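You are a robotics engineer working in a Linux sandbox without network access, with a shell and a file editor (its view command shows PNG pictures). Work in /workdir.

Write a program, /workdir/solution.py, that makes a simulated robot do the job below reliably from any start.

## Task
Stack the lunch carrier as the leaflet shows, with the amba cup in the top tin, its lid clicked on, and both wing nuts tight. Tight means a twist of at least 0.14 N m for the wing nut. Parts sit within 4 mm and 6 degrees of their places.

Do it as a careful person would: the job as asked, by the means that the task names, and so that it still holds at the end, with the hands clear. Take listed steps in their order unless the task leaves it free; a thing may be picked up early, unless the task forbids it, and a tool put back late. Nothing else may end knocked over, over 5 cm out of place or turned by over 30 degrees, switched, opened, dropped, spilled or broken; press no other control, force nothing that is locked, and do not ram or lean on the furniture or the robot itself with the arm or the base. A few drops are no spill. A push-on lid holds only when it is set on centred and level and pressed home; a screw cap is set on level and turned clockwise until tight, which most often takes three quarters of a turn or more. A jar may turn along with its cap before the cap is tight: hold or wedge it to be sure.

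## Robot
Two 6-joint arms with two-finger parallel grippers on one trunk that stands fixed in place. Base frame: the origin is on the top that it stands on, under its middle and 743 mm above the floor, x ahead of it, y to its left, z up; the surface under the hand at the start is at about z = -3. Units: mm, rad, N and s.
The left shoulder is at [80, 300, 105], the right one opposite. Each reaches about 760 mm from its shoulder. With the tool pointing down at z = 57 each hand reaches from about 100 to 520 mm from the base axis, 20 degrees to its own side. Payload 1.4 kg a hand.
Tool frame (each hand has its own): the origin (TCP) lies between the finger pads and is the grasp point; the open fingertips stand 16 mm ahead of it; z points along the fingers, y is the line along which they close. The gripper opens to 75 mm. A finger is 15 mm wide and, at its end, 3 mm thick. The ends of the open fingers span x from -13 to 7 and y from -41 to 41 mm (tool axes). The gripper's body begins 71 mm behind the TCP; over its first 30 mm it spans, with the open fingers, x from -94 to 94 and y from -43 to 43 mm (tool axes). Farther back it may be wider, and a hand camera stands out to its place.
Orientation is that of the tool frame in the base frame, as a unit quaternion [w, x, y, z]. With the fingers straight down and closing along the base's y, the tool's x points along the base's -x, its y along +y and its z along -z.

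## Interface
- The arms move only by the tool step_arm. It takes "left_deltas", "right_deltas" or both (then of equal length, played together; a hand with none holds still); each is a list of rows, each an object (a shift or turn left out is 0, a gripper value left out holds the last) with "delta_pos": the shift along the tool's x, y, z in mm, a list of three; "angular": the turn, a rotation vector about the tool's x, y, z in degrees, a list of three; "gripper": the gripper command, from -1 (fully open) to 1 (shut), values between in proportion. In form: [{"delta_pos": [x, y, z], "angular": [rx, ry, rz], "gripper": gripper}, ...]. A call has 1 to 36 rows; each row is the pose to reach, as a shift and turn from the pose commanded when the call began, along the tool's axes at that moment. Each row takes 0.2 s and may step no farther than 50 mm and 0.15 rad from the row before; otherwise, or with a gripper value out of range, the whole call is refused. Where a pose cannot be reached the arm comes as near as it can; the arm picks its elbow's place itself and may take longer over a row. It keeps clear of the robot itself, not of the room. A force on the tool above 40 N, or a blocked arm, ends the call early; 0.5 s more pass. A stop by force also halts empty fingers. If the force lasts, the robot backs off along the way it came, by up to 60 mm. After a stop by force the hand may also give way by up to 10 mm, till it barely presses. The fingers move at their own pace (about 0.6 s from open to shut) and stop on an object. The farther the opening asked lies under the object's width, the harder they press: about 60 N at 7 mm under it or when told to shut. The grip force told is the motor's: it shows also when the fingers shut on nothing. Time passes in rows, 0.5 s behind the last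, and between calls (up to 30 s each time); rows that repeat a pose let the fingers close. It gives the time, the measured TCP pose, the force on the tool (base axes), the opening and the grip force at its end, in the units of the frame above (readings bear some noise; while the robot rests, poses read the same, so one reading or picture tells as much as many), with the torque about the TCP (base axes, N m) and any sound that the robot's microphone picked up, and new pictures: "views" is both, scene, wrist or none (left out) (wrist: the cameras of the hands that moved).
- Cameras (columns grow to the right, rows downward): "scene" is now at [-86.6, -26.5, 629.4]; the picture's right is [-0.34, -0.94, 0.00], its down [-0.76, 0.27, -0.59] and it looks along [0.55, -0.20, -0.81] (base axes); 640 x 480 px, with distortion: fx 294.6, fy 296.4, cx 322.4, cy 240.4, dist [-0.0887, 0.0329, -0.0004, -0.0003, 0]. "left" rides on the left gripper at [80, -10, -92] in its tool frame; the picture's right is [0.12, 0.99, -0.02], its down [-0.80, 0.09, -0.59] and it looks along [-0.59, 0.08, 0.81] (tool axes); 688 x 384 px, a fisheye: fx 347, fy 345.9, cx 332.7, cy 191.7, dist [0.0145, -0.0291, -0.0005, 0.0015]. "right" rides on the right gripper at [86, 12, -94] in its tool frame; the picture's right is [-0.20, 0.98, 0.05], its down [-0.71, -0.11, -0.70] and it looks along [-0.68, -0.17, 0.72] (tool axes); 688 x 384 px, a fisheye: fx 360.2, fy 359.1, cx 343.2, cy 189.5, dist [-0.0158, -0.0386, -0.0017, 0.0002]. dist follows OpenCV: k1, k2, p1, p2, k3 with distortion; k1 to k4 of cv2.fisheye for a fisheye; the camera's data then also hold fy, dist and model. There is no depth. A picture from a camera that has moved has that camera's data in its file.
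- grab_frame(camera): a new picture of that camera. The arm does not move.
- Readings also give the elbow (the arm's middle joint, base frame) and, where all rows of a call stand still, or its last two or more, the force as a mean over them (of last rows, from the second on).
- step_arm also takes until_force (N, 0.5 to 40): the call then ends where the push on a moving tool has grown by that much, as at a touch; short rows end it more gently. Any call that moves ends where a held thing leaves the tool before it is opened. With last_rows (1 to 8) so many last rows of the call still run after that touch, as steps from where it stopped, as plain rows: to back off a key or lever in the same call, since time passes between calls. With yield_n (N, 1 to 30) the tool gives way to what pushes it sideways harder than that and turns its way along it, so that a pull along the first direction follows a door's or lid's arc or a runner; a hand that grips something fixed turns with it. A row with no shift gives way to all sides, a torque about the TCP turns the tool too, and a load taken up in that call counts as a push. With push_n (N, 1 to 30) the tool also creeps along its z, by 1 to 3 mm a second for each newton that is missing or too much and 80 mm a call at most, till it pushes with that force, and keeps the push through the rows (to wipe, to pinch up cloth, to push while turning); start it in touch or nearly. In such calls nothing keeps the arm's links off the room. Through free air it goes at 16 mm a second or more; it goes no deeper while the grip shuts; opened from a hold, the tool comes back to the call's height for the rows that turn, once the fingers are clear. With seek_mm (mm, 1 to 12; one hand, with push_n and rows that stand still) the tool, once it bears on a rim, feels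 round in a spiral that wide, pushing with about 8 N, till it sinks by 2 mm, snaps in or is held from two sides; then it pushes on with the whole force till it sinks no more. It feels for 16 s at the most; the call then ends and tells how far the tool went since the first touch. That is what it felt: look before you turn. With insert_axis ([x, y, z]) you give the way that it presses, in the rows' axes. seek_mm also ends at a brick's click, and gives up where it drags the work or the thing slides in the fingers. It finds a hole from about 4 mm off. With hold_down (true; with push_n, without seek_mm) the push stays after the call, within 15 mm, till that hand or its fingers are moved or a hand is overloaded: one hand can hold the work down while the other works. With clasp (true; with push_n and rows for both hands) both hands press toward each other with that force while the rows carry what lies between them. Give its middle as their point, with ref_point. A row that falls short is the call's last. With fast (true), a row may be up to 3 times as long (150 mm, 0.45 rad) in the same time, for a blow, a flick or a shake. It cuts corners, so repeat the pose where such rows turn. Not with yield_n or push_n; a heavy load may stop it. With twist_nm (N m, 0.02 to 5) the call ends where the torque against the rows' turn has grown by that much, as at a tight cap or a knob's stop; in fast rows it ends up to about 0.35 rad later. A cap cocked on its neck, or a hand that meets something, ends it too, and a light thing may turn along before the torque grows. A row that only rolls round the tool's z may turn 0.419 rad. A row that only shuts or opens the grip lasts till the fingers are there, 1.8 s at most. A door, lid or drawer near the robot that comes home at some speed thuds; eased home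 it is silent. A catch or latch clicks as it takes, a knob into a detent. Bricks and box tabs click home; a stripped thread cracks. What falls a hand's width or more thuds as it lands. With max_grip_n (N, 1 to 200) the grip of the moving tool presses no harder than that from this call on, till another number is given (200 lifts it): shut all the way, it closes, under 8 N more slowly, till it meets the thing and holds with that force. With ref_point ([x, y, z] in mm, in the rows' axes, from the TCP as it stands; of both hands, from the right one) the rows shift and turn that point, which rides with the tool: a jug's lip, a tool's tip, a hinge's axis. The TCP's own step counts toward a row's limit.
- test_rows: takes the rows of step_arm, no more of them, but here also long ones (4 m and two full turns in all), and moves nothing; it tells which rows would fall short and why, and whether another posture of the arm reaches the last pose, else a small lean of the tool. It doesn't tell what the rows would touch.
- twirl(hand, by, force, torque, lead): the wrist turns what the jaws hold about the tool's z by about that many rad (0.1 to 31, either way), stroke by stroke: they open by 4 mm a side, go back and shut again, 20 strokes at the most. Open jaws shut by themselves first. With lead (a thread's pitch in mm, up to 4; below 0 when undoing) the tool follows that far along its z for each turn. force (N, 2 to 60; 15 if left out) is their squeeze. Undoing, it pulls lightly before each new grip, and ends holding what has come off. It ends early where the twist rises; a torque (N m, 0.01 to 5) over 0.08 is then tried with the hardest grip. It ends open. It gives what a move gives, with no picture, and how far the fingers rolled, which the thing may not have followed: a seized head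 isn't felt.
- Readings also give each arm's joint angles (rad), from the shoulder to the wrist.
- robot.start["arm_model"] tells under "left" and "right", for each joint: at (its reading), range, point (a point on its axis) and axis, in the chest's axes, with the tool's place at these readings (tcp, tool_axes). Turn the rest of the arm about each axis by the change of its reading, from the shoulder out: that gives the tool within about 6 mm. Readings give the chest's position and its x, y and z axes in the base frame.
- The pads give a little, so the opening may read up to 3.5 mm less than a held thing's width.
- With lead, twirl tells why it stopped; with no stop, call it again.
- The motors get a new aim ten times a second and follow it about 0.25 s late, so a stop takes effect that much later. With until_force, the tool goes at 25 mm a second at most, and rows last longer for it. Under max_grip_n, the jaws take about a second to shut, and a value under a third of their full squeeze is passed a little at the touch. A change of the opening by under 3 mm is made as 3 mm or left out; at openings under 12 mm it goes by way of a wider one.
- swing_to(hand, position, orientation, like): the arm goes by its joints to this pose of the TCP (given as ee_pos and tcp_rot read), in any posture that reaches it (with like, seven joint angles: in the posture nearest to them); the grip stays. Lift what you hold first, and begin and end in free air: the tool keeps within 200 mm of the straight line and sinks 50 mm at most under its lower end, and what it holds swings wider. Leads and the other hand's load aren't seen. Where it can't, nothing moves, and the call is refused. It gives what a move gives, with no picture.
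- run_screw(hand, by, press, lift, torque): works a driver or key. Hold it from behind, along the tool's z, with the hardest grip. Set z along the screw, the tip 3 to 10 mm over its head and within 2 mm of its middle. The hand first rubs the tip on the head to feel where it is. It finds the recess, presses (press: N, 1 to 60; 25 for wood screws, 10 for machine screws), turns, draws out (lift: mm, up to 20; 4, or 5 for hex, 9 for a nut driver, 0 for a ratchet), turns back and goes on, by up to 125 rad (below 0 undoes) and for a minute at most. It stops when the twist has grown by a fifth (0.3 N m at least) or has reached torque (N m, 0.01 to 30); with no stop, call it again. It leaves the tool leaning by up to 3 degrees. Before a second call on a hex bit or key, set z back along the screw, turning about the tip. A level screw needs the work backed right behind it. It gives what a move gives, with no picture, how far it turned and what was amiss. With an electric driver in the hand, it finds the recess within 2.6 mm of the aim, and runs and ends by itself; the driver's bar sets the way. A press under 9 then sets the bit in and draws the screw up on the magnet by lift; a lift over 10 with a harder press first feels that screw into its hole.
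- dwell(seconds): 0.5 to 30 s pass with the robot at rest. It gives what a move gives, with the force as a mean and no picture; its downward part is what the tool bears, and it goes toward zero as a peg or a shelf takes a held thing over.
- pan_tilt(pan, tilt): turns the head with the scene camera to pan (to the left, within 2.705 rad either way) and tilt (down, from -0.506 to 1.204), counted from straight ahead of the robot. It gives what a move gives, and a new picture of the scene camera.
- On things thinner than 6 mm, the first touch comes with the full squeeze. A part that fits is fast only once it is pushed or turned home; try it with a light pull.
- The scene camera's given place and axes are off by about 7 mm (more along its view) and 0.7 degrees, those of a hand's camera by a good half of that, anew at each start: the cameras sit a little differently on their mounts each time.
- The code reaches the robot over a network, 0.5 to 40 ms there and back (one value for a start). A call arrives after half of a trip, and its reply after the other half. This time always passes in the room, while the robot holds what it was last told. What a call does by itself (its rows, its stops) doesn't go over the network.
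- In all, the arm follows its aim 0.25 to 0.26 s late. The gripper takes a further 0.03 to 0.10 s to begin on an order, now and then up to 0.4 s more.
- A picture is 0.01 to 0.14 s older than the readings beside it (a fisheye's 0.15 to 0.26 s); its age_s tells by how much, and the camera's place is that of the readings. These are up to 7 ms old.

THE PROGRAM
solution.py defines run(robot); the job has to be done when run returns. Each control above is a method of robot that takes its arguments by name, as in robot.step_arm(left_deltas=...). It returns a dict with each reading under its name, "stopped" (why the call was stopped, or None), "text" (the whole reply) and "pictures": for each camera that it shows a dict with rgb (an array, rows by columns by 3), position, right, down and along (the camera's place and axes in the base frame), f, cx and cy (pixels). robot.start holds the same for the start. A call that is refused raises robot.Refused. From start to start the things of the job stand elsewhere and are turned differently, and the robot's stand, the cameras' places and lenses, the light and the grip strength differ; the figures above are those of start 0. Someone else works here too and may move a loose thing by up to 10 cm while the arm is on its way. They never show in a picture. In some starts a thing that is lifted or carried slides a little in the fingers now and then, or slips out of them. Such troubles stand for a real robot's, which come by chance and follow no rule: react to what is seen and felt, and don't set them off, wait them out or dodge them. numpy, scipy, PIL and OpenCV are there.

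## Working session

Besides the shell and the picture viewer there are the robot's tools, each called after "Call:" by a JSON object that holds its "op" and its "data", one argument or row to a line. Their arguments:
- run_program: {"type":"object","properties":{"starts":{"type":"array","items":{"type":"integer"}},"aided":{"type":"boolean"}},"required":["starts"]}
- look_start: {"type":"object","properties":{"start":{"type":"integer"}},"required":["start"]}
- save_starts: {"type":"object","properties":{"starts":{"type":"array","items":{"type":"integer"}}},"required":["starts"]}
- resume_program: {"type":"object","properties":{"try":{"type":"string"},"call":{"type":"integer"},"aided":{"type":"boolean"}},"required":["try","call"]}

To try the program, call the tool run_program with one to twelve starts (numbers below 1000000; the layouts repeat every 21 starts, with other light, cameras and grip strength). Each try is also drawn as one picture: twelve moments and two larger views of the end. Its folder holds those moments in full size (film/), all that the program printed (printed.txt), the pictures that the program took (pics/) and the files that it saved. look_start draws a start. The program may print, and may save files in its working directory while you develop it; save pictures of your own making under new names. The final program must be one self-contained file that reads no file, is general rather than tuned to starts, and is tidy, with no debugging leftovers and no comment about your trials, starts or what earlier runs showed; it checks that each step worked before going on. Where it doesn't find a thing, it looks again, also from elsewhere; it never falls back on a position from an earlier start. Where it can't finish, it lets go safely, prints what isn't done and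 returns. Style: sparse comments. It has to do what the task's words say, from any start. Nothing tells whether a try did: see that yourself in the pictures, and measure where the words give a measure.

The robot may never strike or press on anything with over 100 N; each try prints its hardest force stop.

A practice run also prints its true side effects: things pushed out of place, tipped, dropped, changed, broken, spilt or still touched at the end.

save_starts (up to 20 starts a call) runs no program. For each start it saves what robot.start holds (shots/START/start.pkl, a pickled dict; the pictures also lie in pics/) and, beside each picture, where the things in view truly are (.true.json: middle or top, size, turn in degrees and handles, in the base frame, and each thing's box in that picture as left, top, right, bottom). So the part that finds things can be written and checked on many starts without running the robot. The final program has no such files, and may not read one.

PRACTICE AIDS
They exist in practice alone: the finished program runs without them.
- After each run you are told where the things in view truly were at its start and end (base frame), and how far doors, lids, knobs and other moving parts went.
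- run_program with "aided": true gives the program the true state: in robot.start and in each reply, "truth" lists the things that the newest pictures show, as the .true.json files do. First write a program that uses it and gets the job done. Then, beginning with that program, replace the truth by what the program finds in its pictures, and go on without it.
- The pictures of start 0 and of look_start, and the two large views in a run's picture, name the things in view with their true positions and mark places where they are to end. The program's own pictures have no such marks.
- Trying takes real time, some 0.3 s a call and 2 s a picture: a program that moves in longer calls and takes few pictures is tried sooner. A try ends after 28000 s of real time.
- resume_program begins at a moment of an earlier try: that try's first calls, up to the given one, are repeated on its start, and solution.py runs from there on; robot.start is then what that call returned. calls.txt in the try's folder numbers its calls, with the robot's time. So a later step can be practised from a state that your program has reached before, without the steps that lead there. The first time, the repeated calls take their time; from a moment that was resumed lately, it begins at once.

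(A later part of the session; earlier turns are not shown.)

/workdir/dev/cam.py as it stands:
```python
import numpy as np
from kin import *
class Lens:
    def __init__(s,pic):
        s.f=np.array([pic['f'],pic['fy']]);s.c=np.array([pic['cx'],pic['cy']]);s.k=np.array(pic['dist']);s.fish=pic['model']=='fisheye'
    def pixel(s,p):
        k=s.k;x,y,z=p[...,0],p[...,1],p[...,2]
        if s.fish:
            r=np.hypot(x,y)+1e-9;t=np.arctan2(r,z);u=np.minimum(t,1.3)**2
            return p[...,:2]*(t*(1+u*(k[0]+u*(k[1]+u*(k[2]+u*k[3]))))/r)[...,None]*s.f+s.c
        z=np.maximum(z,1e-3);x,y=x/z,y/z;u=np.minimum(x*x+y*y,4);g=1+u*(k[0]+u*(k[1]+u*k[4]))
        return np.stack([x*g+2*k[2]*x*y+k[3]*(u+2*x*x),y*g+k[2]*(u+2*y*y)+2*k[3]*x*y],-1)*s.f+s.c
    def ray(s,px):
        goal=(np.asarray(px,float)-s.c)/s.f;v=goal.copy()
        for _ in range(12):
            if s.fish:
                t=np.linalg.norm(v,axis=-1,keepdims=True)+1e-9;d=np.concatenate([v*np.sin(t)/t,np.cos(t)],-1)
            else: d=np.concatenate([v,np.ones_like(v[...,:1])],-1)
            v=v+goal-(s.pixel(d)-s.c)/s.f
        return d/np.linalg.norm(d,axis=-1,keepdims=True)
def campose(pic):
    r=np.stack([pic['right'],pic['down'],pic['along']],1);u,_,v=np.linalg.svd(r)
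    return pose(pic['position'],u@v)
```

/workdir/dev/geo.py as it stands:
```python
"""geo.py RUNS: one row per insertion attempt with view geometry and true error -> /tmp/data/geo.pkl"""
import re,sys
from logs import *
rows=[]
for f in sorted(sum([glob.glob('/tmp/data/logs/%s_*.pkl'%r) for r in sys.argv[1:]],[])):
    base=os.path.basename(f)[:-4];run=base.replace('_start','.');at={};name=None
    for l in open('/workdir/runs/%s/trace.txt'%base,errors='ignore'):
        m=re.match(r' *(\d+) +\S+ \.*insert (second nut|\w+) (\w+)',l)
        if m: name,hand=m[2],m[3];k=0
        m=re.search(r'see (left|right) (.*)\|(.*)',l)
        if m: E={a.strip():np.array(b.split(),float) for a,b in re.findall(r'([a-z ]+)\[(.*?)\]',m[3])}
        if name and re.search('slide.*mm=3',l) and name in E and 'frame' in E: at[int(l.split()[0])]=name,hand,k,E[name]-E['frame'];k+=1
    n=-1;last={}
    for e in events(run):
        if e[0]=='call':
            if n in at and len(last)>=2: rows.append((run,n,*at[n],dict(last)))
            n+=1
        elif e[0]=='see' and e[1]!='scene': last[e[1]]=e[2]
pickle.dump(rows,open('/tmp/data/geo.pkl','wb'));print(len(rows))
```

View /workdir/m1.png

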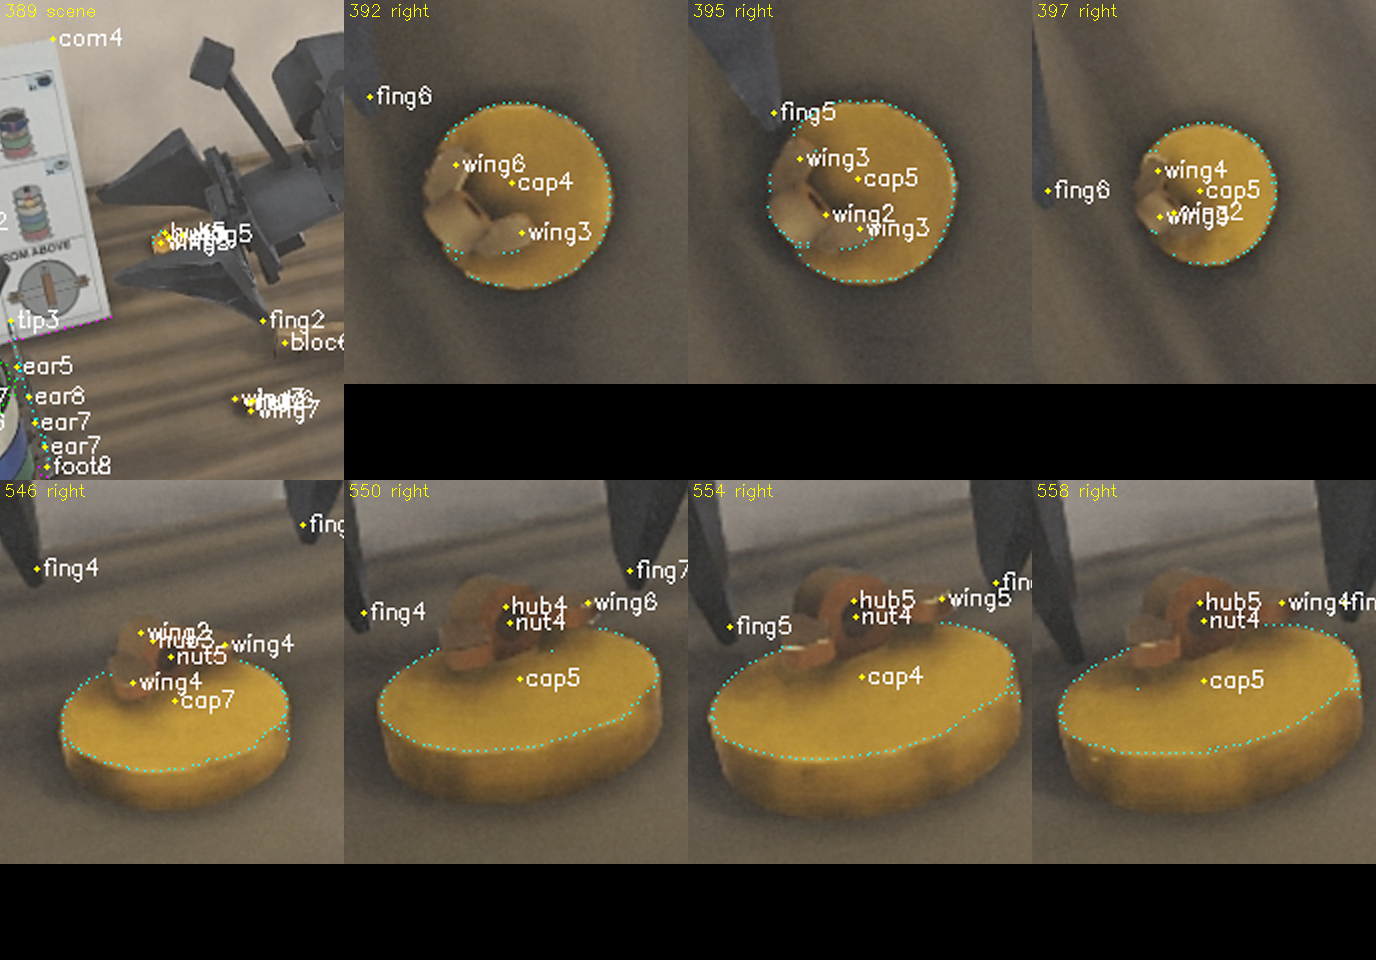

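```bash
cd /workdir/dev; wc -c synth.py train.py data.py 2>/dev/null; ls *.py | tr '\n' ' '; cat synth.py | cut -c1-330; ls /tmp/data/syn | wc -l; ls /tmp/data/real | wc -l; tail -n 2 ../train_e.log
```

```text
16317 synth.py
 8545 train.py
24862 total
a2.py a3.py a4.py a5.py a6.py a7.py a8.py allmoves.py armfit.py armfit2.py armfit3.py att.py bias.py build.py cam.py crop.py cupoff.py devlib.py diag.py done.py e1.py e2.py e3.py e4.py e5.py e6.py e7.py e8.py e9.py ed.py edges.py eng.py evalnet.py exp_close.py exp_collect.py exp_fric.py fake.py feel.py gauge.py geo.py guide.py h.py hand_view.py jumps.py kin.py label.py lag.py leaf.py logs.py lv.py mech.py mont.py net.py path.py phases.py picks.py plot.py rel.py rele.py replay.py sfm.py slips.py snap.py sol.py surv.py synth.py tell.py train.py unpack.py v.py view.py why.py zoom.py import os;os.environ['OPENBLAS_NUM_THREADS']='1'
import sys,pickle,time
from geo import *
from cam import *
cv2.setNumThreads(1)
r0=np.random.default_rng(0)
def noise(n,s):
    x=np.fft.ifft2(np.fft.fft2(r0.normal(size=(n,n)))*np.exp(-(np.fft.fftfreq(n)[:,None]**2+np.fft.fftfreq(n)**2)*(2*np.pi*s)**2/2)).real;return (x/x.std()).astype(F4)
NZ=noise(512,2.5)
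def look(tex,u,v):
    n=len(u);pad=-n%1000;f=lambda x:np.r_[x,np.zeros(pad)].astype(F4).reshape(-1,1000)
    o=cv2.remap(tex,f(u%tex.shape[1]),f(v%tex.shape[0]),cv2.INTER_LINEAR,borderMode=cv2.BORDER_WRAP);return o.reshape(n+pad,*tex.shape[2:])[:n]
def nz(P,s,sv=None): return look(NZ,(P[:,0]+.6*P[:,2])*8/s,(P[:,1]-.8*P[:,2])*8/(sv or s))
def grains():
    im=np.full((512,512),.25,F4)
    for _ in range(2600):
        p=r0.uniform(0,512,2);a=r0.uniform(0,3.2);d=np.array([np.cos(a),np.sin(a)])*13
        cv2.line(im,(p-d).astype(int),(p+d).astype(int),.2,9);cv2.line(im,(p-d).astype(int),(p+d).astype(int),r0.uniform(.6,1),5)
    return cv2.GaussianBlur(im,(0,0),1)
RICE=grains();HERE=os.path.dirname(os.path.abspath(__file__))
LEAF=[(cv2.imread(HERE+'/leaf1.png')[42:572,24:864,::-1].astype(F4)/255)**2.2,(cv2.imread(HERE+'/leaf2.png')[62:590,54:886,::-1].astype(F4)/255)**2.2]
SH=[pickle.load(open(f'/workdir/shots/{s}/start.pkl','rb')) for s in range(21)]
CAMS=[{c:(Lens(d['pictures'][c]),None if c=='scene' else inv(fk(c,read_joints(c,d)))@campose(d['pictures'][c])) for c in('scene','left','right')} for d in SH];del SH
# albedo, metal, gloss
MAT=dict(red=((.33,.025,.035),0,.6),green=((.04,.17,.06),0,.6),blue=((.025,.09,.3),0,.6),cream=((.55,.5,.36),0,.6),rim=((.03,.033,.045),0,.9),inner=((.6,.6,.56),0,.4),
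 food_red=((.25,.03,.02),0,.6),food_green=((.13,.06,.04),0,.9),food_blue=((.7,.66,.5),0,.1),food_cream=((.07,.13,.04),0,.2),steel=((.72,.72,.7),1,.6),dome=((.72,.72,.7),1,.6),rod=((.7,.68,.65),1,.9),thread=((.8,.8,.8),1,.5),
 dolma=((.06,.09,.03),0,.6),carrot=((.45,.17,.06),0,.5),okra=((.14,.16,.03),0,.5),raisin=((.07,.02,.02),0,.4),tomato=((.4,.03,.04),0,.5),cuke=((.25,.36,.1),0,.4),knob=((.025,.025,.028),0,.5),wood=((.36,.18,.08),0,.3),
 cupwall=((.55,.56,.55),.5,.5),amba=((.62,.22,.03),0,1.),yellow=((.9,.52,.03),0,.4),brass=((.85,.45,.1),1,.6),blockwood=((.38,.22,.08),0,.2),dark=((.045,.045,.05),0,.3),white=((.8,.8,.8),0,.3),board=((.6,.6,.58),0,.1),
 table=((.2,.1,.07),0,.3),side=((.1,.2,.15),0,.2),floor=((.5,.42,.38),0,.1),wall=((.55,.5,.38),0,0),post=((.05,.06,.08),0,.5),**{'c%d'%i:((.3,.3,.3),0,.4) for i in range(8)})
def board(w,h):
    y=.59*h;P=[Hull([[x,yy+d,z] for x in(-w/2,w/2) for yy,z in((0,0),(y,h)) for d in(0,3)],'board'),Hull([[x,yy,z] for x in(-w*.4,w*.4) for yy,z in((12,0),(y*.7+5,h*.7),(195,0))],'inner')]
    K=[('corner',[s*w/2,yy,z],[[s*(w/2-a),yy+.59*b*u-.3,z+b*u] for a,b in((3,3),(12,3),(3,12))],30) for s in(1,-1) for yy,z,u in((0,0,1),(y,h,-1))]
    return P,K,[('board',np.linspace([-w/2,-.3,.5],[w/2,-.3,.5],100),3)]
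def tilt(rng,s): return turn(rng.normal(size=3)*s*[1,1,0])
def scene(rng):
    U=rng.uniform;k=U(.91,1.04);z0=U(-10,1);cams=CAMS[rng.integers(21)];TH=[];spots=[(60,300,90),(60,-300,90),(-60,0,60)];pos={}
    bw=U(395,440);B=pose([U(480,600),U(-300,350),z0],rot(2,-np.pi/2+rng.normal()*.25));spots+=[(*apply(B,[x,90,0])[:2],115) for x in(-150,0,150)]
    cen=np.array([U(220,420),U(-250,250)]);spread=rng.choice([130,200,300])
    def spot(r):
        for i in range(500):
            p=cen+rng.normal(size=2)*(spread*(1+i/100) if pos else 10+i)*[.7,1]
            if -20<p[0]<700 and abs(p[1])<800 and all(np.hypot(p[0]-x,p[1]-y)>r+s for x,y,s in spots): break
        spots.append((*p,r));return pose([*p,z0],rot(2,U(0,6.3)))
    up=lambda z:pose([0,0,z*k]);jig=lambda s:pose(rng.normal(size=3)*s*[1,1,0])
    pos['frame']=Fr=spot(70);order=TINS+['cup','cap','lid','handle','nut0','nut1'];stage=int(rng.choice(11,p=[.3,.08,.06,.08,.07,.07,.05,.08,.09,.08,.04]))
    seat={n:Fr@up(6+43*i) for i,n in enumerate(TINS)};seat.update(cup=Fr@up(141),cap=Fr@up(160.6),lid=Fr@up(178),handle=Fr@up(208))
    for i in(0,1): seat['nut%d'%i]=Fr@pose([(1-2*i)*67*k,0,U(212,220)*k],rot(2,U(0,6.3)))
    for n in order[:stage]: pos[n]=seat[n]@jig(.1 if 'nut' in n else .5)
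    for n in order[stage:]+['block']:
        pos[n]=spot(dict(cup=24,cap=26,nut0=17,nut1=17,block=50,lid=56).get(n,66))
        if 'nut' in n:
            if rng.random()<.15 and stage<5: pos[n]=pos['cap']@pose([U(-18,18),U(-18,18),9.4*k],rot(2,U(0,6.3)))
            pos[n]=pos[n]@(up(6.5)@pose(r=rot(0,np.pi/2+(rng.random()<.3)*U(0,.45))@rot(2,(rng.random()<.3)*U(-.35,.35)))@up(-8) if rng.random()<.85 else np.eye(4) if rng.random()<.7 else up(18.4)@pose(r=rot(0,np.pi)))
        if n=='block': pos[n]=pos[n]@(up(11) if rng.random()<.5 else up(22)@pose(r=rot(0,np.pi/2)))
    # the working hand: about to grasp, or carrying
    n=order[min(stage,9)] if rng.random()<.75 else rng.choice(order[min(stage,9):]+['frame','nut1']);mode=rng.choice(['near','carry','seat'],p=[.3,.2,.5]);hands={}
    if n=='frame' or stage==10: mode='near'
    if mode=='carry': pos[n]=pose([U(150,500),U(-400,400),U(5,300)],tilt(rng,.08 if 'nut' not in n else .8)@rot(2,U(0,6.3)))
    if mode=='seat':
        lift=(220.7-31-(6+43*TINS.index(n))+rng.normal()*12+8 if rng.random()<.75 else U(0,130)) if n in TINS else abs(rng.normal())*22+(8 if 'nut' in n or n=='handle' else 0)
        pos[n]=seat[n]@up(max(lift,0))@jig(rng.choice([.7,4]))@pose(r=tilt(rng,.05)@rot(2,rng.normal()*.04))
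    for it in range(300):
        h=('left','right')[rng.integers(2)];flip=pose(r=rot(2,np.pi*rng.integers(2)));l=U(.2,1.);gap=75
        if n in TINS: Gp=flip@pose(r=rot(2,rng.normal()*.25))@pose([0,rng.choice([-1,1])*54.5*k,(46-U(-3,5))*k],aim(0,l));gap=3
        elif n=='handle':
            Gp=flip@(pose([0,U(-15,15),46*k],aim(np.pi/2,l)) if rng.random()<.6 else pose([U(25,50),0,13],aim(np.pi*rng.integers(2),l)));gap=15.5*k
        elif 'nut' in n:
            Gp=flip@(pose([0,0,15*k],aim(np.pi/2,U(.2,1.4)))@pose([U(-3,3),0,-U(7,13)]));gap=31.5*k
            if rng.random()<.25: Gp=flip@pose([U(-12,12),0,15*k],aim(0,l))@pose([0,0,-U(8,14)]);gap=3
        else: z,gap=dict(cup=(U(22,32),42),cap=(U(13,17),49),lid=(U(28,35),26),frame=(U(60,230),6))[n];gap*=k;Gp=pose(r=rot(2,U(0,6.3)))@pose([0,0,z*k],aim(0,U(0,.8)))
        Tl=pos[n]@Gp
        if mode=='near' or rng.random()<.1: Tl=pose(UP*abs(rng.normal())*rng.choice([8,40,80])+rng.normal(size=3)*[6,6,1])@Tl;gap=min(75,gap+U(8,50))
        q=ik(h,Tl)
        if joint_room(q)>0 and apply(Tl,[95,0,-95])[2]>z0+12: hands[h]=(q,gap);break
    focus=apply(pos[n],[0,0,dict(frame=U(0,220)).get(n,35 if n in TINS else 10)])
    if n in TINS+['handle'] and rng.random()<.5: focus=apply(pos[n],[rng.choice([-60,60]),0,25])
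    work=list(hands)
    for h in SIDE:
        if h in hands: continue
        hands[h]=(ik(h,pose([300,400*SIDE[h],240],aim(.3*SIDE[h],.6))),75)
        for it in range(400):
            R=aim(np.arctan2(*(focus-arm_base(h))[1::-1])+rng.normal()*.5,U(-.1,1.2),U(-1.8,1.8));M=cams[h][1];a=R@M[:3,:3]@(rng.normal(size=3)*[.25,.12,0]+[0,-.22,1])
            Tl=pose(focus-a/np.linalg.norm(a)*U(120,260+it)-R@M[:3,3],R);q=ik(h,Tl);tips=apply(Tl,[[0,0,16],[90,0,-95],[-44,0,-100]])
            if joint_room(q)>0 and tips[:,2].min()>z0+25 and np.linalg.norm(tips-focus,axis=1).min()>45 and (tips[:,2].min()>230 or np.linalg.norm(tips[:,:2]-Fr[:2,3],axis=1).min()>70): hands[h]=(q,rng.choice([75,75,0,U(0,75)]));break
    cam='scene' if rng.random()<.25 else rng.choice(['left','right']);lens,M=cams[cam]
    if cam=='scene':
        pan=np.arctan2(focus[1],focus[0]+80)+rng.normal()*.4;T=pose([-85,0,625],rot(2,pan)@rot(1,U(.7,1.2))@np.array([[0,0,1],[-1,0,0],[0,-1,0.]]))
        if rng.random()<.6:
            for h in SIDE: hands[h]=(np.nan_to_num(ik(h,pose([U(200,380),U(250,520)*SIDE[h],U(110,150)],aim(0,.2))),nan=-.3),75)
    else: T=fk(cam,hands[cam][0])@M
    for nn,Tn in pos.items(): TH.append(Thing(nn,build(nn.rstrip('01'),rng),Tn,k))
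    for h,(q,gap) in hands.items(): TH+=[Thing('hand',hand_model(gap,cams[h][1],h==cam),fk(h,q)),Thing('arm',arm_model(h,q),np.eye(4))]
    TH.append(Thing('board',board(bw,bw*.632),B));TH[-1].w=bw
    TH.append(Thing('post',([cyl((-62,0,0),(-62,0,25),48,'post'),cyl((-62,0,25),(-62,0,55),34,'dark'),cyl((-62,0,0),(-110,0,540),17,'post')],[],[]),np.eye(4)))
    W=pose([U(250,330),cen[1]*.6,z0],rot(2,rng.normal()*.25));TH.append(Thing('table',([box((-U(400,480),-U(720,850),-35),(U(430,520),U(720,850),0),'table')],[],[]),W))
    for s in(1,-1):
        P=[box((-350,-300,-30),(350,300,0),'side')]
        for i in range(14):
            p=np.array([U(-300,300),U(-250,250),0]);e=np.exp(rng.normal(size=3)*.7)*18;m=rng.choice(['c%d'%rng.integers(8),'c%d'%rng.integers(8),'steel','brass','blockwood','inner'])
            P.append(box(-e*[1,1,0],e,m,pose(p,rot(2,U(0,3)))) if rng.random()<.5 else cyl(p,p+[0,0,e[2]*2],e[0]*.6,m))
        TH.append(Thing('side',(P,[],[]),W@pose([U(0,300),s*U(1150,1350),U(-50,50)],rot(2,rng.normal()*.2))))
    return TH,lens,T,z0,W
def render(rng,TH,lens,T,z0,W):
    U=rng.uniform;H,Wd=(384,688) if lens.fish else (480,640);mats={n:i for i,n in enumerate(MAT)};o=T[:3,3]
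    if not hasattr(lens,'grid'): lens.grid=lens.ray(np.stack(np.meshgrid(np.arange(0,Wd+8,8.),np.arange(0,H+8,8.)),-1)).astype(F4)
    def rays(u,v):
        d=look(np.pad(lens.grid,((1,1),(1,1),(0,0)),mode='reflect',reflect_type='odd'),u*0+u/8+1,v/8+1) if False else None
        x=np.clip(u/8,0,lens.grid.shape[1]-1.001);y=np.clip(v/8,0,lens.grid.shape[0]-1.001);i=x.astype(int);j=y.astype(int);a=(u/8-i).astype(F4)[:,None];b=(v/8-j).astype(F4)[:,None];g=lens.grid.reshape(-1,3);n=lens.grid.shape[1];i=i+j*n
        d=(g.take(i,0)*(1-a)+g.take(i+1,0)*a)*(1-b)+(g.take(i+n,0)*(1-a)+g.take(i+n+1,0)*a)*b;return (d/np.sqrt(np.einsum('ij,ij->i',d,d))[:,None])@T[:3,:3].T.astype(F4)
    AL=np.array([m[0] for m in MAT.values()]);ME=np.array([m[1] for m in MAT.values()],F4);GL=(np.array([m[2] for m in MAT.values()])*U(.4,1.5,len(MAT))).astype(F4)
    AL=AL*np.exp(rng.normal(size=(len(AL),1))*.15+rng.normal(size=AL.shape)*np.where(AL.std(1,keepdims=True)>.04,.13,.03));M=mats
    AL[M['table']]=U(.09,.36)*np.array([1,(g:=U(.42,.8)),g*U(.12,.9)]);AL[M['side']]=U(.02,.3,3);AL[M['wall']]*=np.exp(rng.normal(size=3)*.1)
    for i in range(8): AL[M['c%d'%i]]=U(0,1,3)**2*.8
    AL=AL.astype(F4);wall,tab=AL[M['wall']],AL[M['table']]
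    lobes=[(aim(U(0,6.3),U(0,1.35))[:,2]*-1,rng.choice([4,10,30]),U(.3,3.5)) for _ in range(rng.integers(1,4))];sky=U(.15,.9);amb=U(.45,1);sun=lobes[0][0].astype(F4);sunI=U(0,.6);hz=U(.03,.25)
    def env(R,sharp):
        z=R[:,2:];a=1/(1+np.exp(-np.clip(z/hz,-20,20)));b=np.clip((z-.45)*2.5,0,1);e=(tab*.8*(1-a)+a*(wall*.65*(1-b)+b*F4(sky*.6)))*(1+sharp[:,None]*.22*look(NZ,R[:,0]*25+R[:,2]*9,R[:,1]*25)[:,None])
        for d,kk,I in lobes: e=e+(np.exp(kk*(R@d.astype(F4)-1))*F4(I))[:,None]
        return np.maximum(e,0)
    low=[(t.world(t.c),t.k*dict(cup=21,cap=24,block=35,frame=58,lid=55,handle=22).get(t.name,9 if 'nut' in t.name else 56),dict(frame=3,cap=5,lid=4,handle=14,cup=11).get(t.name,6 if 'nut' in t.name else 16)) for t in TH[:12] if t.T[2,3]<z0+25]
    ao=U(.25,.75);tw=rot(2,rng.choice([0,np.pi/2])+rng.normal()*.1).astype(F4);tp=U(25,70);tc=U(.1,.42);off=U(0,999,3).astype(F4);leaf=LEAF[rng.integers(2)];bd=[t for t in TH if t.name=='board'][0];lid=[t for t in TH if t.name=='lid'][0];wx=U(600,800);dull=F4(U(.3,1));rough=U(0,.25);bump=U(0,.05);streak=U(0,.25)
    def shade(D):
        Z,N,TI,MI,SI=cast(TH,o,D,mats);j=np.nonzero(TI<0)[0];d=D[j]@W[:3,:3].astype(F4);oo=apply(inv(W),o)
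        with np.errstate(all='ignore'): t=np.maximum((np.array([wx,2200,2000])-oo).astype(F4)/d,(np.array([-2000,-2200,-740])-oo).astype(F4)/d)
        ax=t.argmin(1);Z[j]=np.clip(t.min(1),10,5000);N[j]=-np.eye(3,dtype=F4)[ax]*np.sign(d);MI[j]=np.where((ax==2)&(d[:,2]<0),M['floor'],M['wall']);SI[j]=ax
        P=o.astype(F4)+Z[:,None]*D;A=AL[MI];Q=P+off;S=lambda *n:np.nonzero(np.isin(MI,[M[x] for x in n]) if len(n)>1 else MI==M[n[0]])[0]
        j=S('table','side')
        if len(j):
            q=Q[j]@W[:3,:3].astype(F4)@tw;f=np.exp(tc*(nz(q,tp,tp*14)+.6*np.sin(q[:,0]*6.28/tp+1.2*nz(q,120,300)))+.07*nz(q,5,45)+.04*nz(q,14));x,y=P[j,0],P[j,1]
            for c,r,w in low: f*=1-ao/(1+(np.maximum(np.hypot(x-F4(c[0]),y-F4(c[1]))-F4(r),0)/w)**2)
            A[j]*=f[:,None];N[j,:2]+=bump*np.c_[nz(q,4,18),nz(q+50,8,18)]
        j=S('floor')
        if len(j): n=nz(Q[j],22);A[j]*=np.exp(-np.clip(n-.9,0,1)*3+.2*nz(Q[j],12))[:,None]*(1+.06*nz(Q[j]+77,30)[:,None]*F4([1,-1,-1]))
        j=S('wall')
        if len(j): A[j]*=np.exp(.06*nz(Q[j],130)+np.clip(nz(Q[j],2600)-1,0,.04)*35*(Z[j]>1200))[:,None]
        j=S('board')
        if len(j): p=apply(bd.Ti,P[j]);A[j]*=look(leaf,np.clip(p[:,0]/bd.w+.5,0,.998)*leaf.shape[1],np.clip(1-p[:,2]/bd.w/.632,0,.998)*leaf.shape[0])*1.6
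        j=S('food_blue')
        if len(j): A[j]*=look(RICE,Q[j,0]*4,Q[j,1]*4)[:,None]
        j=S('food_cream','dolma','okra')
        if len(j): A[j]*=np.exp(.55*nz(Q[j],6))[:,None]
        j=S('wood','blockwood','dark','white','cupwall')
        if len(j): A[j]*=np.exp(.12*nz(Q[j],9,40))[:,None]
        j=S('inner','cream','red','green','blue','cupwall')
        if len(j): q=Q[j]*F4([1,1,.15]);A[j]*=(np.exp(streak*nz(q,25)+streak*.3*nz(q,5))*np.where(MI[j]==M['inner'],.7,1))[:,None]
        j=S('dome')
        if len(j): p=apply(lid.Ti,P[j]);n=np.c_[p[:,:2]*(.0025+.1/np.hypot(p[:,0],p[:,1])[:,None]),np.ones(len(j))];N[j]=n@lid.T[:3,:3].T
        j=S('rod','thread')
        if len(j): N[j,2]+=np.where(MI[j]==M['thread'],.6*np.sin(P[j,2]*6)*np.clip(2-Z[j]/100,0,1)+.5,rough*np.sin(P[j,2]*.6+N[j,0]*2+N[j,1]*2))
        N/=np.sqrt(np.einsum('ij,ij->i',N,N))[:,None]+1e-9;cs=np.clip(-np.einsum('ij,ij->i',N,D),0,1);R=D+2*cs[:,None]*N;g=GL[MI];me=ME[MI][:,None];E=env(R,g)
        dif=(amb*(.68+.32*N[:,2])+sunI*np.maximum(N@sun,0))[:,None]*F4(.75)
        c=A*(dif*(1-me*F4(U0)) +E*me*F4(U0)*dull)+E*((1-me[:,0])*g*(.03+.5*(1-cs)**5))[:,None]
        return c,SI
    U0=U(.7,1);u,v=[x.ravel() for x in np.meshgrid(np.arange(Wd,dtype=F4),np.arange(H,dtype=F4))];D0=rays(u,v);c,SI=shade(D0);SI=SI.reshape(H,Wd)
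    e=np.zeros((H,Wd),bool);a=SI[1:]!=SI[:-1];e[1:]|=a;e[:-1]|=a;a=SI[:,1:]!=SI[:,:-1];e[:,1:]|=a;e[:,:-1]|=a;j=np.nonzero(e.ravel())[0]
    sub=np.array([[.125,.375],[-.375,.125],[-.125,-.375],[.375,-.125]],F4)*1.1
    c2,_=shade(rays((u[j]+sub[:,:1]).ravel(),(v[j]+sub[:,1:]).ravel()));c[j]=(np.minimum(c2,1.5).reshape(4,-1,3).sum(0)+np.minimum(c[j],1.5))/5
    cz=(D0@T[:3,2].astype(F4)).reshape(H,Wd,1);c=np.nan_to_num(c).reshape(H,Wd,3).astype(F4)*np.clip(cz,.1,1)**F4(U(0,1))
    if lens.fish: c*=np.clip((cz-np.cos(U(.98,1.06)))*150,0,1)
    c=c*F4(U(.07,.2)/max(c.mean(),.01))**F4(.7)
    return (255*np.clip(c,0,1)**(1/2.2)).astype(np.uint8)
def make(seed):
    rng=np.random.default_rng(seed)
    while True:
        TH,lens,T,z0,W=scene(rng);shape=(384,688) if lens.fish else (480,640);K,C=labels(TH,lens,T,shape)
        d=(lens.ray(rng.random((150,2))*shape[::-1])@T[:3,:3].T).astype(F4);Z=cast(TH,T[:3,3],d)[0]
        if (Z<45).mean()<.1 and (K[K[:,0]<POINTS.index('finger'),3]>.35).sum()>=5: break
    return render(rng,TH,lens,T,z0,W),K,C
def draw(im,K,C):
    im=im[...,::-1].copy()
    for c in C[C[:,3]>0][::2]: cv2.circle(im,c[1:3].round().astype(int),0,[(0,255,0),(255,255,0),(255,0,255)][int(c[0])%3])
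    for k in K[K[:,3]>.1]:
        p=k[1:3].round().astype(int);cv2.circle(im,p,2,(0,255,255) if k[3]>.35 else (0,0,255),-1);cv2.putText(im,POINTS[int(k[0])][:5],p+3,0,.33,(255,255,255))
    return im
if __name__=='__main__':
    if len(sys.argv)==2:
        from mont import mont
        t=time.time();o=[make(int(sys.argv[1])+i) for i in range(12)];print((time.time()-t)/12);mont([draw(*x)[:400] if i%2 else x[0][:400,:,::-1] for i,x in enumerate(o)],3,'../m1.png',.85)
    else:
        os.makedirs('/tmp/data/syn',exist_ok=True)
        for s in range(int(sys.argv[1]),int(sys.argv[2])):
            if os.path.exists(f'/tmp/data/syn/{s}.lab'): continue
            try: im,K,C=make(s)
            except Exception as e: print(s,repr(e));continue
            np.save(f'/tmp/data/syn/{s}.npy',im);pickle.dump((K,C),open(f'/tmp/data/syn/{s}.lab','wb'))
18000
24532
0.19 step 11283 heat 0.602 curve 0.330 pt 2.06 cv 0.89
0.21 step 12505 heat 0.605 curve 0.329 pt 2.07 cv 0.88
```

```bash
cd /workdir/dev; ls /tmp/bash_jobs.$UID | wc -l; grep -rl "class Hull" /tmp/bash_jobs.$UID /tmp/data/src_ctx5 /workdir --include='*' 2>/dev/null | head; grep -n "geo" *.py | cut -c1-100 | head; cat label.py; cat cam.py | cut -c1-200; cat train.py
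```

```text
1
edges.py:5:o=[];P={};_l=geo.labels
edges.py:7:geo.labels=grab
edges.py:14:    Zb,Nn,TI,_,_=geo.cast([t for t in label.TH if t.name in PARTS],C[:3,3],(s.lens[s.cam
label.py:4:import geo,phases
label.py:14:        if n!='block': TH.append(geo.Thing(n,geo.build(n.split()[-1]),s.pose(n),s.scale)
label.py:16:        q=read_joints(h,sh['reply']);TH+=[geo.Thing(h,geo.hand_model(s.gap[h],MOUNT[h],h
label.py:19:        if n=='block': TH.append(geo.Thing(n,([geo.box((-a,-b,-c),(a,b,c),'x')],[('block
label.py:20:        else: TH.append(geo.Thing(n,([geo.Hull([[x,y+d,z] for x in(-a,a) for y,z in((0,0
label.py:22:    K,Cv=geo.labels(TH,lens,C,tuple(lens.size[::-1]));ins=ahead&(pix>0).all(1)&(pix<lens
sol.py:924:        rays = point + np.geomspace(10, distance - 20, 24)[:, None] * ways / norm(ways)[.
"""label.py RUN... -> /tmp/data/real"""
from snap import *
from replay import Cache
import geo,phases
def statics(Z):
    o={}
    for s in Z:
        for t in s['truth'] or []:
            if t['name'] in('peg block','lunch carrier leaflet'): o[NAMES[t['name']]]=t
        s['static']=dict(o)
def make(sh,found):
    s=refit(sh,found);cam=sh['cam'];lens=s.lens[cam];lens.fish=lens.fisheye;lens.f=lens.focal;C=s.camera(cam);TH=[];names=[]
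    for n in s.parent:
        if n!='block': TH.append(geo.Thing(n,geo.build(n.split()[-1]),s.pose(n),s.scale))
    for h in SIDE:
        q=read_joints(h,sh['reply']);TH+=[geo.Thing(h,geo.hand_model(s.gap[h],MOUNT[h],h==cam),s.pose(h)),geo.Thing('arm',geo.arm_model(h,q),np.eye(4))]
    for n,t in sh['static'].items():
        T=pose(t['centre'],rot(2,np.radians(t['yaw'])));a,b,c=np.array(t['size'])/2
        if n=='block': TH.append(geo.Thing(n,([geo.box((-a,-b,-c),(a,b,c),'x')],[('block',[k*.8*a,0,0],[[k*x*a,0,0] for x in(.95,.76,.58)],24) for k in(1,-1)],[]),T))
        else: TH.append(geo.Thing(n,([geo.Hull([[x,y+d,z] for x in(-a,a) for y,z in((0,0),(1.18*c,2*c)) for d in(0,3)],'x')],[],[('board',np.linspace([-a,-.3,.5],[a,-.3,.5],100),3)]),T@pose((0,-b,-c))))
    owner,label,place,outline=s.model();pix,jac,zoom,ahead=s.project(cam,owner,place,s.x);sig=np.sqrt(((jac@s.cov)*jac).sum((1,2)))
    K,Cv=geo.labels(TH,lens,C,tuple(lens.size[::-1]));ins=ahead&(pix>0).all(1)&(pix<lens.size).all(1)
    q={n:np.median(sig[ins&(owner==n)]/np.maximum(zoom[ins&(owner==n)],1)) for n in set(owner[ins].tolist())}
    sure={n:q[n]<1.3 and(n in s.listed or s.seen.get(n,0)>1 or n==cam) for n in q}
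    for k in K:
        if CLASSES[int(k[0])]=='block':
            if cam!='scene' and s.score<3: k[3]=.25
            continue
        m=np.nonzero((label==k[0])&(outline<0))[0];i=m[norm(pix[m]-k[1:3]).argmin()]
        if k[3]>.1 and not(sure.get(owner[i]) and sig[i]<2*max(zoom[i],1)): k[3]=.25;k[4]=max(k[4],3*sig[i]+8)
    for c in range(5):
        m=Cv[:,0]==c;j=np.nonzero((label==21+c)&ahead)[0]
        if m.any() and len(j):
            ok=np.array([sure.get(o,False) for o in owner[j[cKDTree(pix[j]).query(Cv[m,1:3])[1]]]]);Cv[m,3]*=ok|(np.arange(m.sum())%2==0)
    if cam!='scene': m=Cv[:,0]==5;Cv[m,3]*=np.arange(m.sum())%2
    s.q=q;s.sure=sure;vis=[n for n in q if n in PARTS and n!='block']
    listed=[NAMES[t['name']] for t in sh['truth'] if NAMES.get(t['name']) in PARTS and t['name']!='peg block']
    s.good=max([t['tilt'] for t in sh['truth'] if t['name']=='carrier frame']+[0])<15 and len(listed)<=len(s.listed-{'block'}) and (s.score>1.5 or not vis) and 'board' in sh['static']
    return K,Cv,s
def prepare(run,until=1e9):
    global MOUNT
    Z=shots(run)
    if int(run.split('.')[0])>=30:
        from replay import replay
        for sh,(n,job,e,seen) in zip(Z+[None],replay(run,until,oracle=1)):
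            w=job.world;assert n==sh['n'];sh['own']=dict(sh);sh.update(camera=w.camera(sh['cam']),poses={k:w.pose(k) for k in [*w.parent,*SIDE]},parent=dict(w.parent),scale=w.scale,table=w.table)
    statics(Z);r=next(events(run))[3];MOUNT={h:inv(fk(h,read_joints(h,r)))@camera_pose(r['pictures'][h]) for h in SIDE};return Z,Cache(run)
def draw(im,K,Cv,z=1):
    im=cv2.resize((255*(im/255)**.75).astype(np.uint8),None,fx=z,fy=z,interpolation=cv2.INTER_CUBIC);P=lambda u:(((u+.5)*z-.5)*16).astype(int)
    for c in Cv[Cv[:,3]>0][::2]: cv2.circle(im,P(c[1:3]),6,(0,255,0),-1,cv2.LINE_AA,4)
    for k in K[K[:,3]>.1]: cv2.circle(im,P(k[1:3]),28,(255,0,0) if k[3]>.35 else (0,0,255),1,cv2.LINE_AA,4)
    return im
DIR=os.environ.get('DIR','real')
if __name__=='__main__':
  for run in sys.argv[1:]:
    Z,D=prepare(run);last={};n=bad=0;tag=os.path.basename(path(run))[:-4].replace('_start','.')
    for f in glob.glob('/tmp/data/%s/%s_*'%(DIR,tag)): os.remove(f)
    for sh in Z:
        cam=sh['cam'];V=inv(sh['camera']);key=np.concatenate([apply(V@sh['poses'].get(k,np.eye(4)),np.eye(3)*(12 if k in NUTS else 40)).ravel() for k in PARTS])
        old=last.setdefault(cam,[])
        if old and np.abs(np.array(old)-key).max(1).min()<(60 if cam=='scene' else 9): continue
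        try: K,Cv,s=make(sh,D.get(sh['n'],cam,sh['pic']))
        except Exception as e: bad+=1;continue
        if not s.good: bad+=1;continue
        old.append(key);f='/tmp/data/%s/%s_%d'%(DIR,tag,sh['n']);np.save(f+'.npy',dec(sh['pic'])['rgb']);pickle.dump((K,Cv),open(f+'.lab','wb'));n+=1
    D.save();phases.update(tag);print(run,len(Z),'kept',n,'bad',bad,flush=True)
import numpy as np
from kin import *
class Lens:
    def __init__(s,pic):
        s.f=np.array([pic['f'],pic['fy']]);s.c=np.array([pic['cx'],pic['cy']]);s.k=np.array(pic['dist']);s.fish=pic['model']=='fisheye'
    def pixel(s,p):
        k=s.k;x,y,z=p[...,0],p[...,1],p[...,2]
        if s.fish:
            r=np.hypot(x,y)+1e-9;t=np.arctan2(r,z);u=np.minimum(t,1.3)**2
            return p[...,:2]*(t*(1+u*(k[0]+u*(k[1]+u*(k[2]+u*k[3]))))/r)[...,None]*s.f+s.c
        z=np.maximum(z,1e-3);x,y=x/z,y/z;u=np.minimum(x*x+y*y,4);g=1+u*(k[0]+u*(k[1]+u*k[4]))
        return np.stack([x*g+2*k[2]*x*y+k[3]*(u+2*x*x),y*g+k[2]*(u+2*y*y)+2*k[3]*x*y],-1)*s.f+s.c
    def ray(s,px):
        goal=(np.asarray(px,float)-s.c)/s.f;v=goal.copy()
        for _ in range(12):
            if s.fish:
                t=np.linalg.norm(v,axis=-1,keepdims=True)+1e-9;d=np.concatenate([v*np.sin(t)/t,np.cos(t)],-1)
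            else: d=np.concatenate([v,np.ones_like(v[...,:1])],-1)
            v=v+goal-(s.pixel(d)-s.c)/s.f
        return d/np.linalg.norm(d,axis=-1,keepdims=True)
def campose(pic):
    r=np.stack([pic['right'],pic['down'],pic['along']],1);u,_,v=np.linalg.svd(r)
    return pose(pic['position'],u@v)
import os;os.environ['OPENBLAS_NUM_THREADS']='1'
import sys,glob,pickle,time,cv2,multiprocessing as mp
from net import *
from scipy.spatial import cKDTree
cv2.setNumThreads(1)
WD=float(os.environ.get("WD",.2));EVERY=float(os.environ.get("EVERY",240))
MH=int(os.environ.get('MH',1));OW=float(os.environ.get('OW',1))
BN=int(os.environ.get('BN',0));HL=float(os.environ.get('HL',1));MB=8 if BN else 4
N=192;n=N//4;CELL=np.stack(np.meshgrid(np.arange(n),np.arange(n)),-1).reshape(-1,2)*4+1.5
PW=np.array([1.5,1.5,1.5,1.5,1.5,2,1,1.5,2,2,1,1,2,2,2,2.5,1.5,2.5,.25,.5,.3])
PHASE=dict(insert=2,nutinsert=4,nutpick=3,pick=1.5,scene=1.5,tighten=.7,other=1.3)
FOCUS=dict(insert=[4,5,9],nutinsert=[5,15,16,17],nutpick=[13,15,16,17],scene=[13,15])
def targets(K,C):
    t=np.zeros((n*n,NO),F4);w=np.ones((n*n,NO),F4);w[:,NP:]=.3;O=[np.zeros((0,5))]
    K=K[(K[:,3]>.1)&(K[:,1:3]>-25).all(1)&(K[:,1:3]<N+25).all(1)]
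    for c in np.unique(K[:,0]).astype(int):
        k=K[K[:,0]==c];sg=np.clip(.12*k[:,4],2.2,7);v=k[:,None,1:3]-CELL;d=np.sqrt((v*v).sum(-1));pos=(k[:,3]>.35)&(k[:,1:3]>-1).all(1)&(k[:,1:3]<N).all(1)
        if (~pos).any(): w[(d[~pos]<np.where(k[:,3]==.25,np.maximum(k[:,4],8),2.6*sg)[~pos,None]).any(0),c]=0
        if pos.any():
            v,d,sg=v[pos],d[pos],sg[pos];i=d.argmin(0);a=np.arange(n*n);dd=d[i,a];s=sg[i];t[:,c]=np.exp(-np.maximum(dd-1.2,0)**2/2/s**2);m=dd<2.5*s;w[m,c]=(2.2/s[m])**1.3
            j=np.nonzero(dd<np.maximum(4.2,1.2*s))[0];O.append(np.c_[j,np.full(len(j),c),v[i[j],j],1.6/np.maximum(np.bincount(i[j])[i[j]],3)])
    if len(C)>1:
        ins=((C[:,1:3]>-40)&(C[:,1:3]<N+40)).all(1);j=np.nonzero((C[:-1,4]>0)&(C[:-1,0]==C[1:,0])&(ins[:-1]|ins[1:])&(C[:-1,3]+C[1:,3]>0))[0]
        for c in np.unique(C[j,0]).astype(int):
            i=j[C[j,0]==c];a=C[i,1:3];e=C[i+1,1:3]-a;L=np.linalg.norm(e,axis=1)+1e-6;m=np.minimum(L//2+1,40).astype(int);r=np.repeat(np.arange(len(i)),m)
            P=a[r]+e[r]*((np.arange(len(r))-np.repeat(np.cumsum(m)-m,m)+.5)/m[r])[:,None];d,q=cKDTree(P).query(CELL,distance_upper_bound=7);x=np.nonzero(d<7)[0];q=q[x];u=(e/L[:,None])[r[q]]
            v=P[q]-CELL[x];al=(v*u).sum(1);v-=u*np.clip(al,-1.2,1.2)[:,None];d=np.linalg.norm(v,axis=1);good=(C[i,3]+C[i+1,3]==2)[r[q]]
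            t[x,NP+c]=np.exp(-np.maximum(d-1,0)**2/2/1.9**2);w[x[~good],NP+c]=0;g=good&(d<3.3);O.append(np.c_[x[g],np.full(g.sum(),NP+c),v[g],np.full(g.sum(),.05)])
    return t,w,np.concatenate(O)
class Feed:
    def __init__(s,seed,real):
        s.rng=np.random.default_rng(seed);s.real=real;s.buf=[];s.t=0;z=s.rng.normal(size=(600,600,3)).astype(F4);s.noise=[]
        for b in(.01,.5,.8,1.2):
            for mono in(0,.6,1.5):
                x=cv2.GaussianBlur(z+mono*z[::-1,::-1,:1],(0,0),b);s.noise.append(x/x.std())
    def fill(s):
        rng=s.rng;U=rng.uniform
        if time.time()>s.t: s.files=[glob.glob('/tmp/data/%s/*.lab'%d) for d in('syn','real')];s.t=time.time()+240;P=pickle.load(open('/tmp/data/phases.pkl','rb'));s.ph=[P.get(f[15:-4],'other') for f in s.files[1]];s.cum=np.cumsum([PHASE[p] for p in s.ph])
        real=rng.random()<s.real;i=np.searchsorted(s.cum,U(0,s.cum[-1])) if real else rng.integers(len(s.files[0]));f=s.files[int(real)][i];pw=PW.copy()
        if real: pw[FOCUS.get(s.ph[i],[])]*=2.5
        try: K,C=pickle.load(open(f,'rb'));im=np.load(f[:-3]+'npy')
        except Exception: return
        H,W=im.shape[:2];mean=im[::4,::4].mean();vis=K[(K[:,3]>.35)&(K[:,1:3]>0).all(1)&(K[:,1:3]<[W,H]).all(1)]
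        for _ in range(3):
            if len(vis) and rng.random()<.85: p=pw[vis[:,0].astype(int)]*np.clip(vis[:,4]/8,.6,2);c=vis[rng.choice(len(vis),p=p/p.sum()),1:3]+U(-75,75,2)
            else: c=U(0,1,2)*[W,H]
            c=np.clip(c,70,[W-70,H-70]);z=np.exp(U(-.25,.25));a=(np.pi if W==688 else 0)+(rng.normal()*.2 if rng.random()<.75 or W==640 else U(0,6.3))
            A=z*np.array([[np.cos(a),-np.sin(a)],[np.sin(a),np.cos(a)]])*[rng.choice([-1,1]),1]
            if rng.random()<.3: A=np.diag([rng.choice([-1.,1]),-1 if W==688 else 1]);z=1
            b=(N-1)/2-A@c
            if z==1: b=b.round()
            x=cv2.warpAffine(im,np.c_[A,b],(N,N),flags=cv2.INTER_CUBIC).astype(F4);q=.5 if real else 1
            sat=U(1-.4*q,1.2);x=cv2.transform(x/F4(mean),((sat*np.eye(3)+(1-sat)/3+rng.normal(size=(3,3))*.015)*np.exp(rng.normal(size=(3,1))*.045)).astype(F4))
            x=cv2.pow(np.maximum(x,0),float(np.exp(rng.normal()*.16*q)));x*=cv2.resize(np.exp(rng.normal(size=(5,5))*U(0,.14*q)).astype(F4),(N,N),interpolation=cv2.INTER_CUBIC)[...,None]
            m=mean*np.exp(rng.normal()*.2*q);hz=U(0,.12*q);x=(x*F4(1-hz)+F4(hz))*F4(m)
            if not real or rng.random()<.4: x=cv2.GaussianBlur(x,(0,0),U(.25,1.2*q+.1))
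            if not real or rng.random()<.5: i,j=rng.integers(400,size=2);x+=s.noise[rng.integers(12)][i:i+N,j:j+N]*F4(U(.6,2.3)**2*q)
            if rng.random()<.5*q: x+=(x-cv2.GaussianBlur(x,(0,0),U(.8,1.8)))*F4(U(0,1))
            x=np.clip(x,0,255).astype(np.uint8);k=K.copy();k[:,1:3]=K[:,1:3]@A.T+b;k[:,4]*=z;cc=C.copy();cc[:,1:3]=C[:,1:3]@A.T+b
            s.buf.append((x,m*np.exp(rng.normal()*.08),k,cc))
    def get(s):
        while len(s.buf)<200: s.fill()
        x,m,k,c=s.buf.pop(s.rng.integers(len(s.buf)));return (2*np.sqrt(x.astype(F4)/F4(m+5))-2,*targets(k,c))
def ns(g):
    x=g/(np.linalg.norm(g)+1e-9);tr=x.shape[0]>x.shape[1]
    if tr: x=x.T
    for _ in range(5): a=x@x.T;x=3.4445*x+(-4.775*a+2.0315*a@a)@x
    return x.T if tr else x
def quantise(flat,levels):
    """-> integer codes and one step per column"""
    out={}
    for nm,w in views(flat).items():
        st=(np.sqrt((w[:-1]**2).mean(0))/(levels*(1 if w.size>9000 else 4))+1e-5).astype(np.float16);out[nm]=(np.clip(np.round(w[:-1]/st),-127,127),st)
    return out
def work(i,arrs,name,secs,lr0,real,t0,levels):
    flat,mom,var=[np.frombuffer(a,F4) for a in arrs];loc=flat.copy();net=Net(loc,BN);feed=Feed([i,int(t0)],real);g=np.zeros(SIZE,F4);D=views(g);W=views(flat);M=views(mom);V=views(var);acc=np.zeros(8);step=0;last=time.time();gn=None;ema=flat.copy()
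    while (x:=(time.time()-t0)/secs)<1:
        loc[:]=flat;g[:]=0;B=4 if x<.6 else 7
        if levels:
            for nm,(q,st) in quantise(loc,levels).items(): net.W[nm][:-1]=q*st
        for _ in range(B*4//MB):
            im,t,w,O=zip(*[feed.get() for _ in range(MB)]);o=net.forward(np.stack(im));t=np.concatenate(t);w=np.concatenate(w);O=np.concatenate([a+[k*n*n,0,0,0,0] for k,a in enumerate(O)])
            p=1/(1+np.exp(-np.clip(o,-20,20)));e=p-t;dh=w*e*(np.abs(e)+.08)*F4(2.5);cell,cls=O[:,0].astype(int),O[:,1].astype(int);y=net.offsets(cell,cls)
            er=y[:,:2]*3-O[:,2:4];r=np.sqrt((er*er).sum(1)+.02);b=np.exp(np.clip(y[:,2],-3,3));ww=O[:,4]/np.clip(b,.35,3)**.5
            do=np.c_[ww[:,None]*er/r[:,None]*1.5,O[:,4]*np.clip(1-r/b,-4,1)*.4];net.backward(dh,cell,cls,(OW*do).astype(F4),D);pt=cls<NP;l=w*e*e
            acc+=[l[:,:NP].sum(),(w*t*t)[:,:NP].sum(),l[:,NP:].sum(),(w*t*t)[:,NP:].sum(),(r*O[:,4])[pt].sum(),O[pt,4].sum(),r[~pt].sum(),(~pt).sum()]
        step+=1;g/=B;nr=np.linalg.norm(g);gn=nr if gn is None else .97*gn+.03*min(nr,3*gn);g*=min(1,1.5*gn/nr)/gn;lr=lr0*min(1,step/100,(1-x)/.7+.01);mom*=.93;mom+=.07*g;var*=.99;var+=.01*g*g
        for nm,w in W.items():
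            ad=M[nm]/(np.sqrt(V[nm]/(1-.99**(2*step)))+1e-8)
            if MH or nm not in('heat','off'): ad[:-1]=ns(.93*M[nm][:-1]+.07*D[nm][:-1])*(.2*max(w.shape)**.5)
            w[:-1]*=1-lr*(WD if nm not in("heat","off","h") else WD/5);ad[-1]*=2 if BN else .5;ad*=HL if nm in('heat','off','h') else 1;w-=F4(lr)*ad
        if i==0: ema+=(flat-ema)/min(step,700)
        if i==0 and time.time()>last+EVERY: last=time.time();np.save('/workdir/nets/'+name+'_ema',ema);print('%.2f step %d heat %.3f curve %.3f pt %.2f cv %.2f'%(x,step,*(acc[::2]/acc[1::2])),flush=True);acc[:]=0;np.save('/workdir/nets/'+name+'_raw',flat);np.save('/workdir/nets/'+name,net.folded() if BN else flat)
    if i==0: np.save('/workdir/nets/'+name+'_raw',flat);np.save('/workdir/nets/'+name,net.folded() if BN else flat)
if __name__=='__main__':
    name,start,secs,lr,real,procs=sys.argv[1:7];levels=float(sys.argv[7]) if len(sys.argv)>7 else 0
    arrs=[mp.RawArray('f',SIZE) for _ in range(3)];flat=np.frombuffer(arrs[0],F4)
    if start=='-': init(flat)
    else: flat[:]=np.load('/workdir/nets/%s.npy'%start)
    P=[mp.Process(target=work,args=(i,arrs,name,float(secs),float(lr),float(real),time.time(),levels)) for i in range(int(procs))]
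    [p.start() for p in P];[p.join() for p in P]
```

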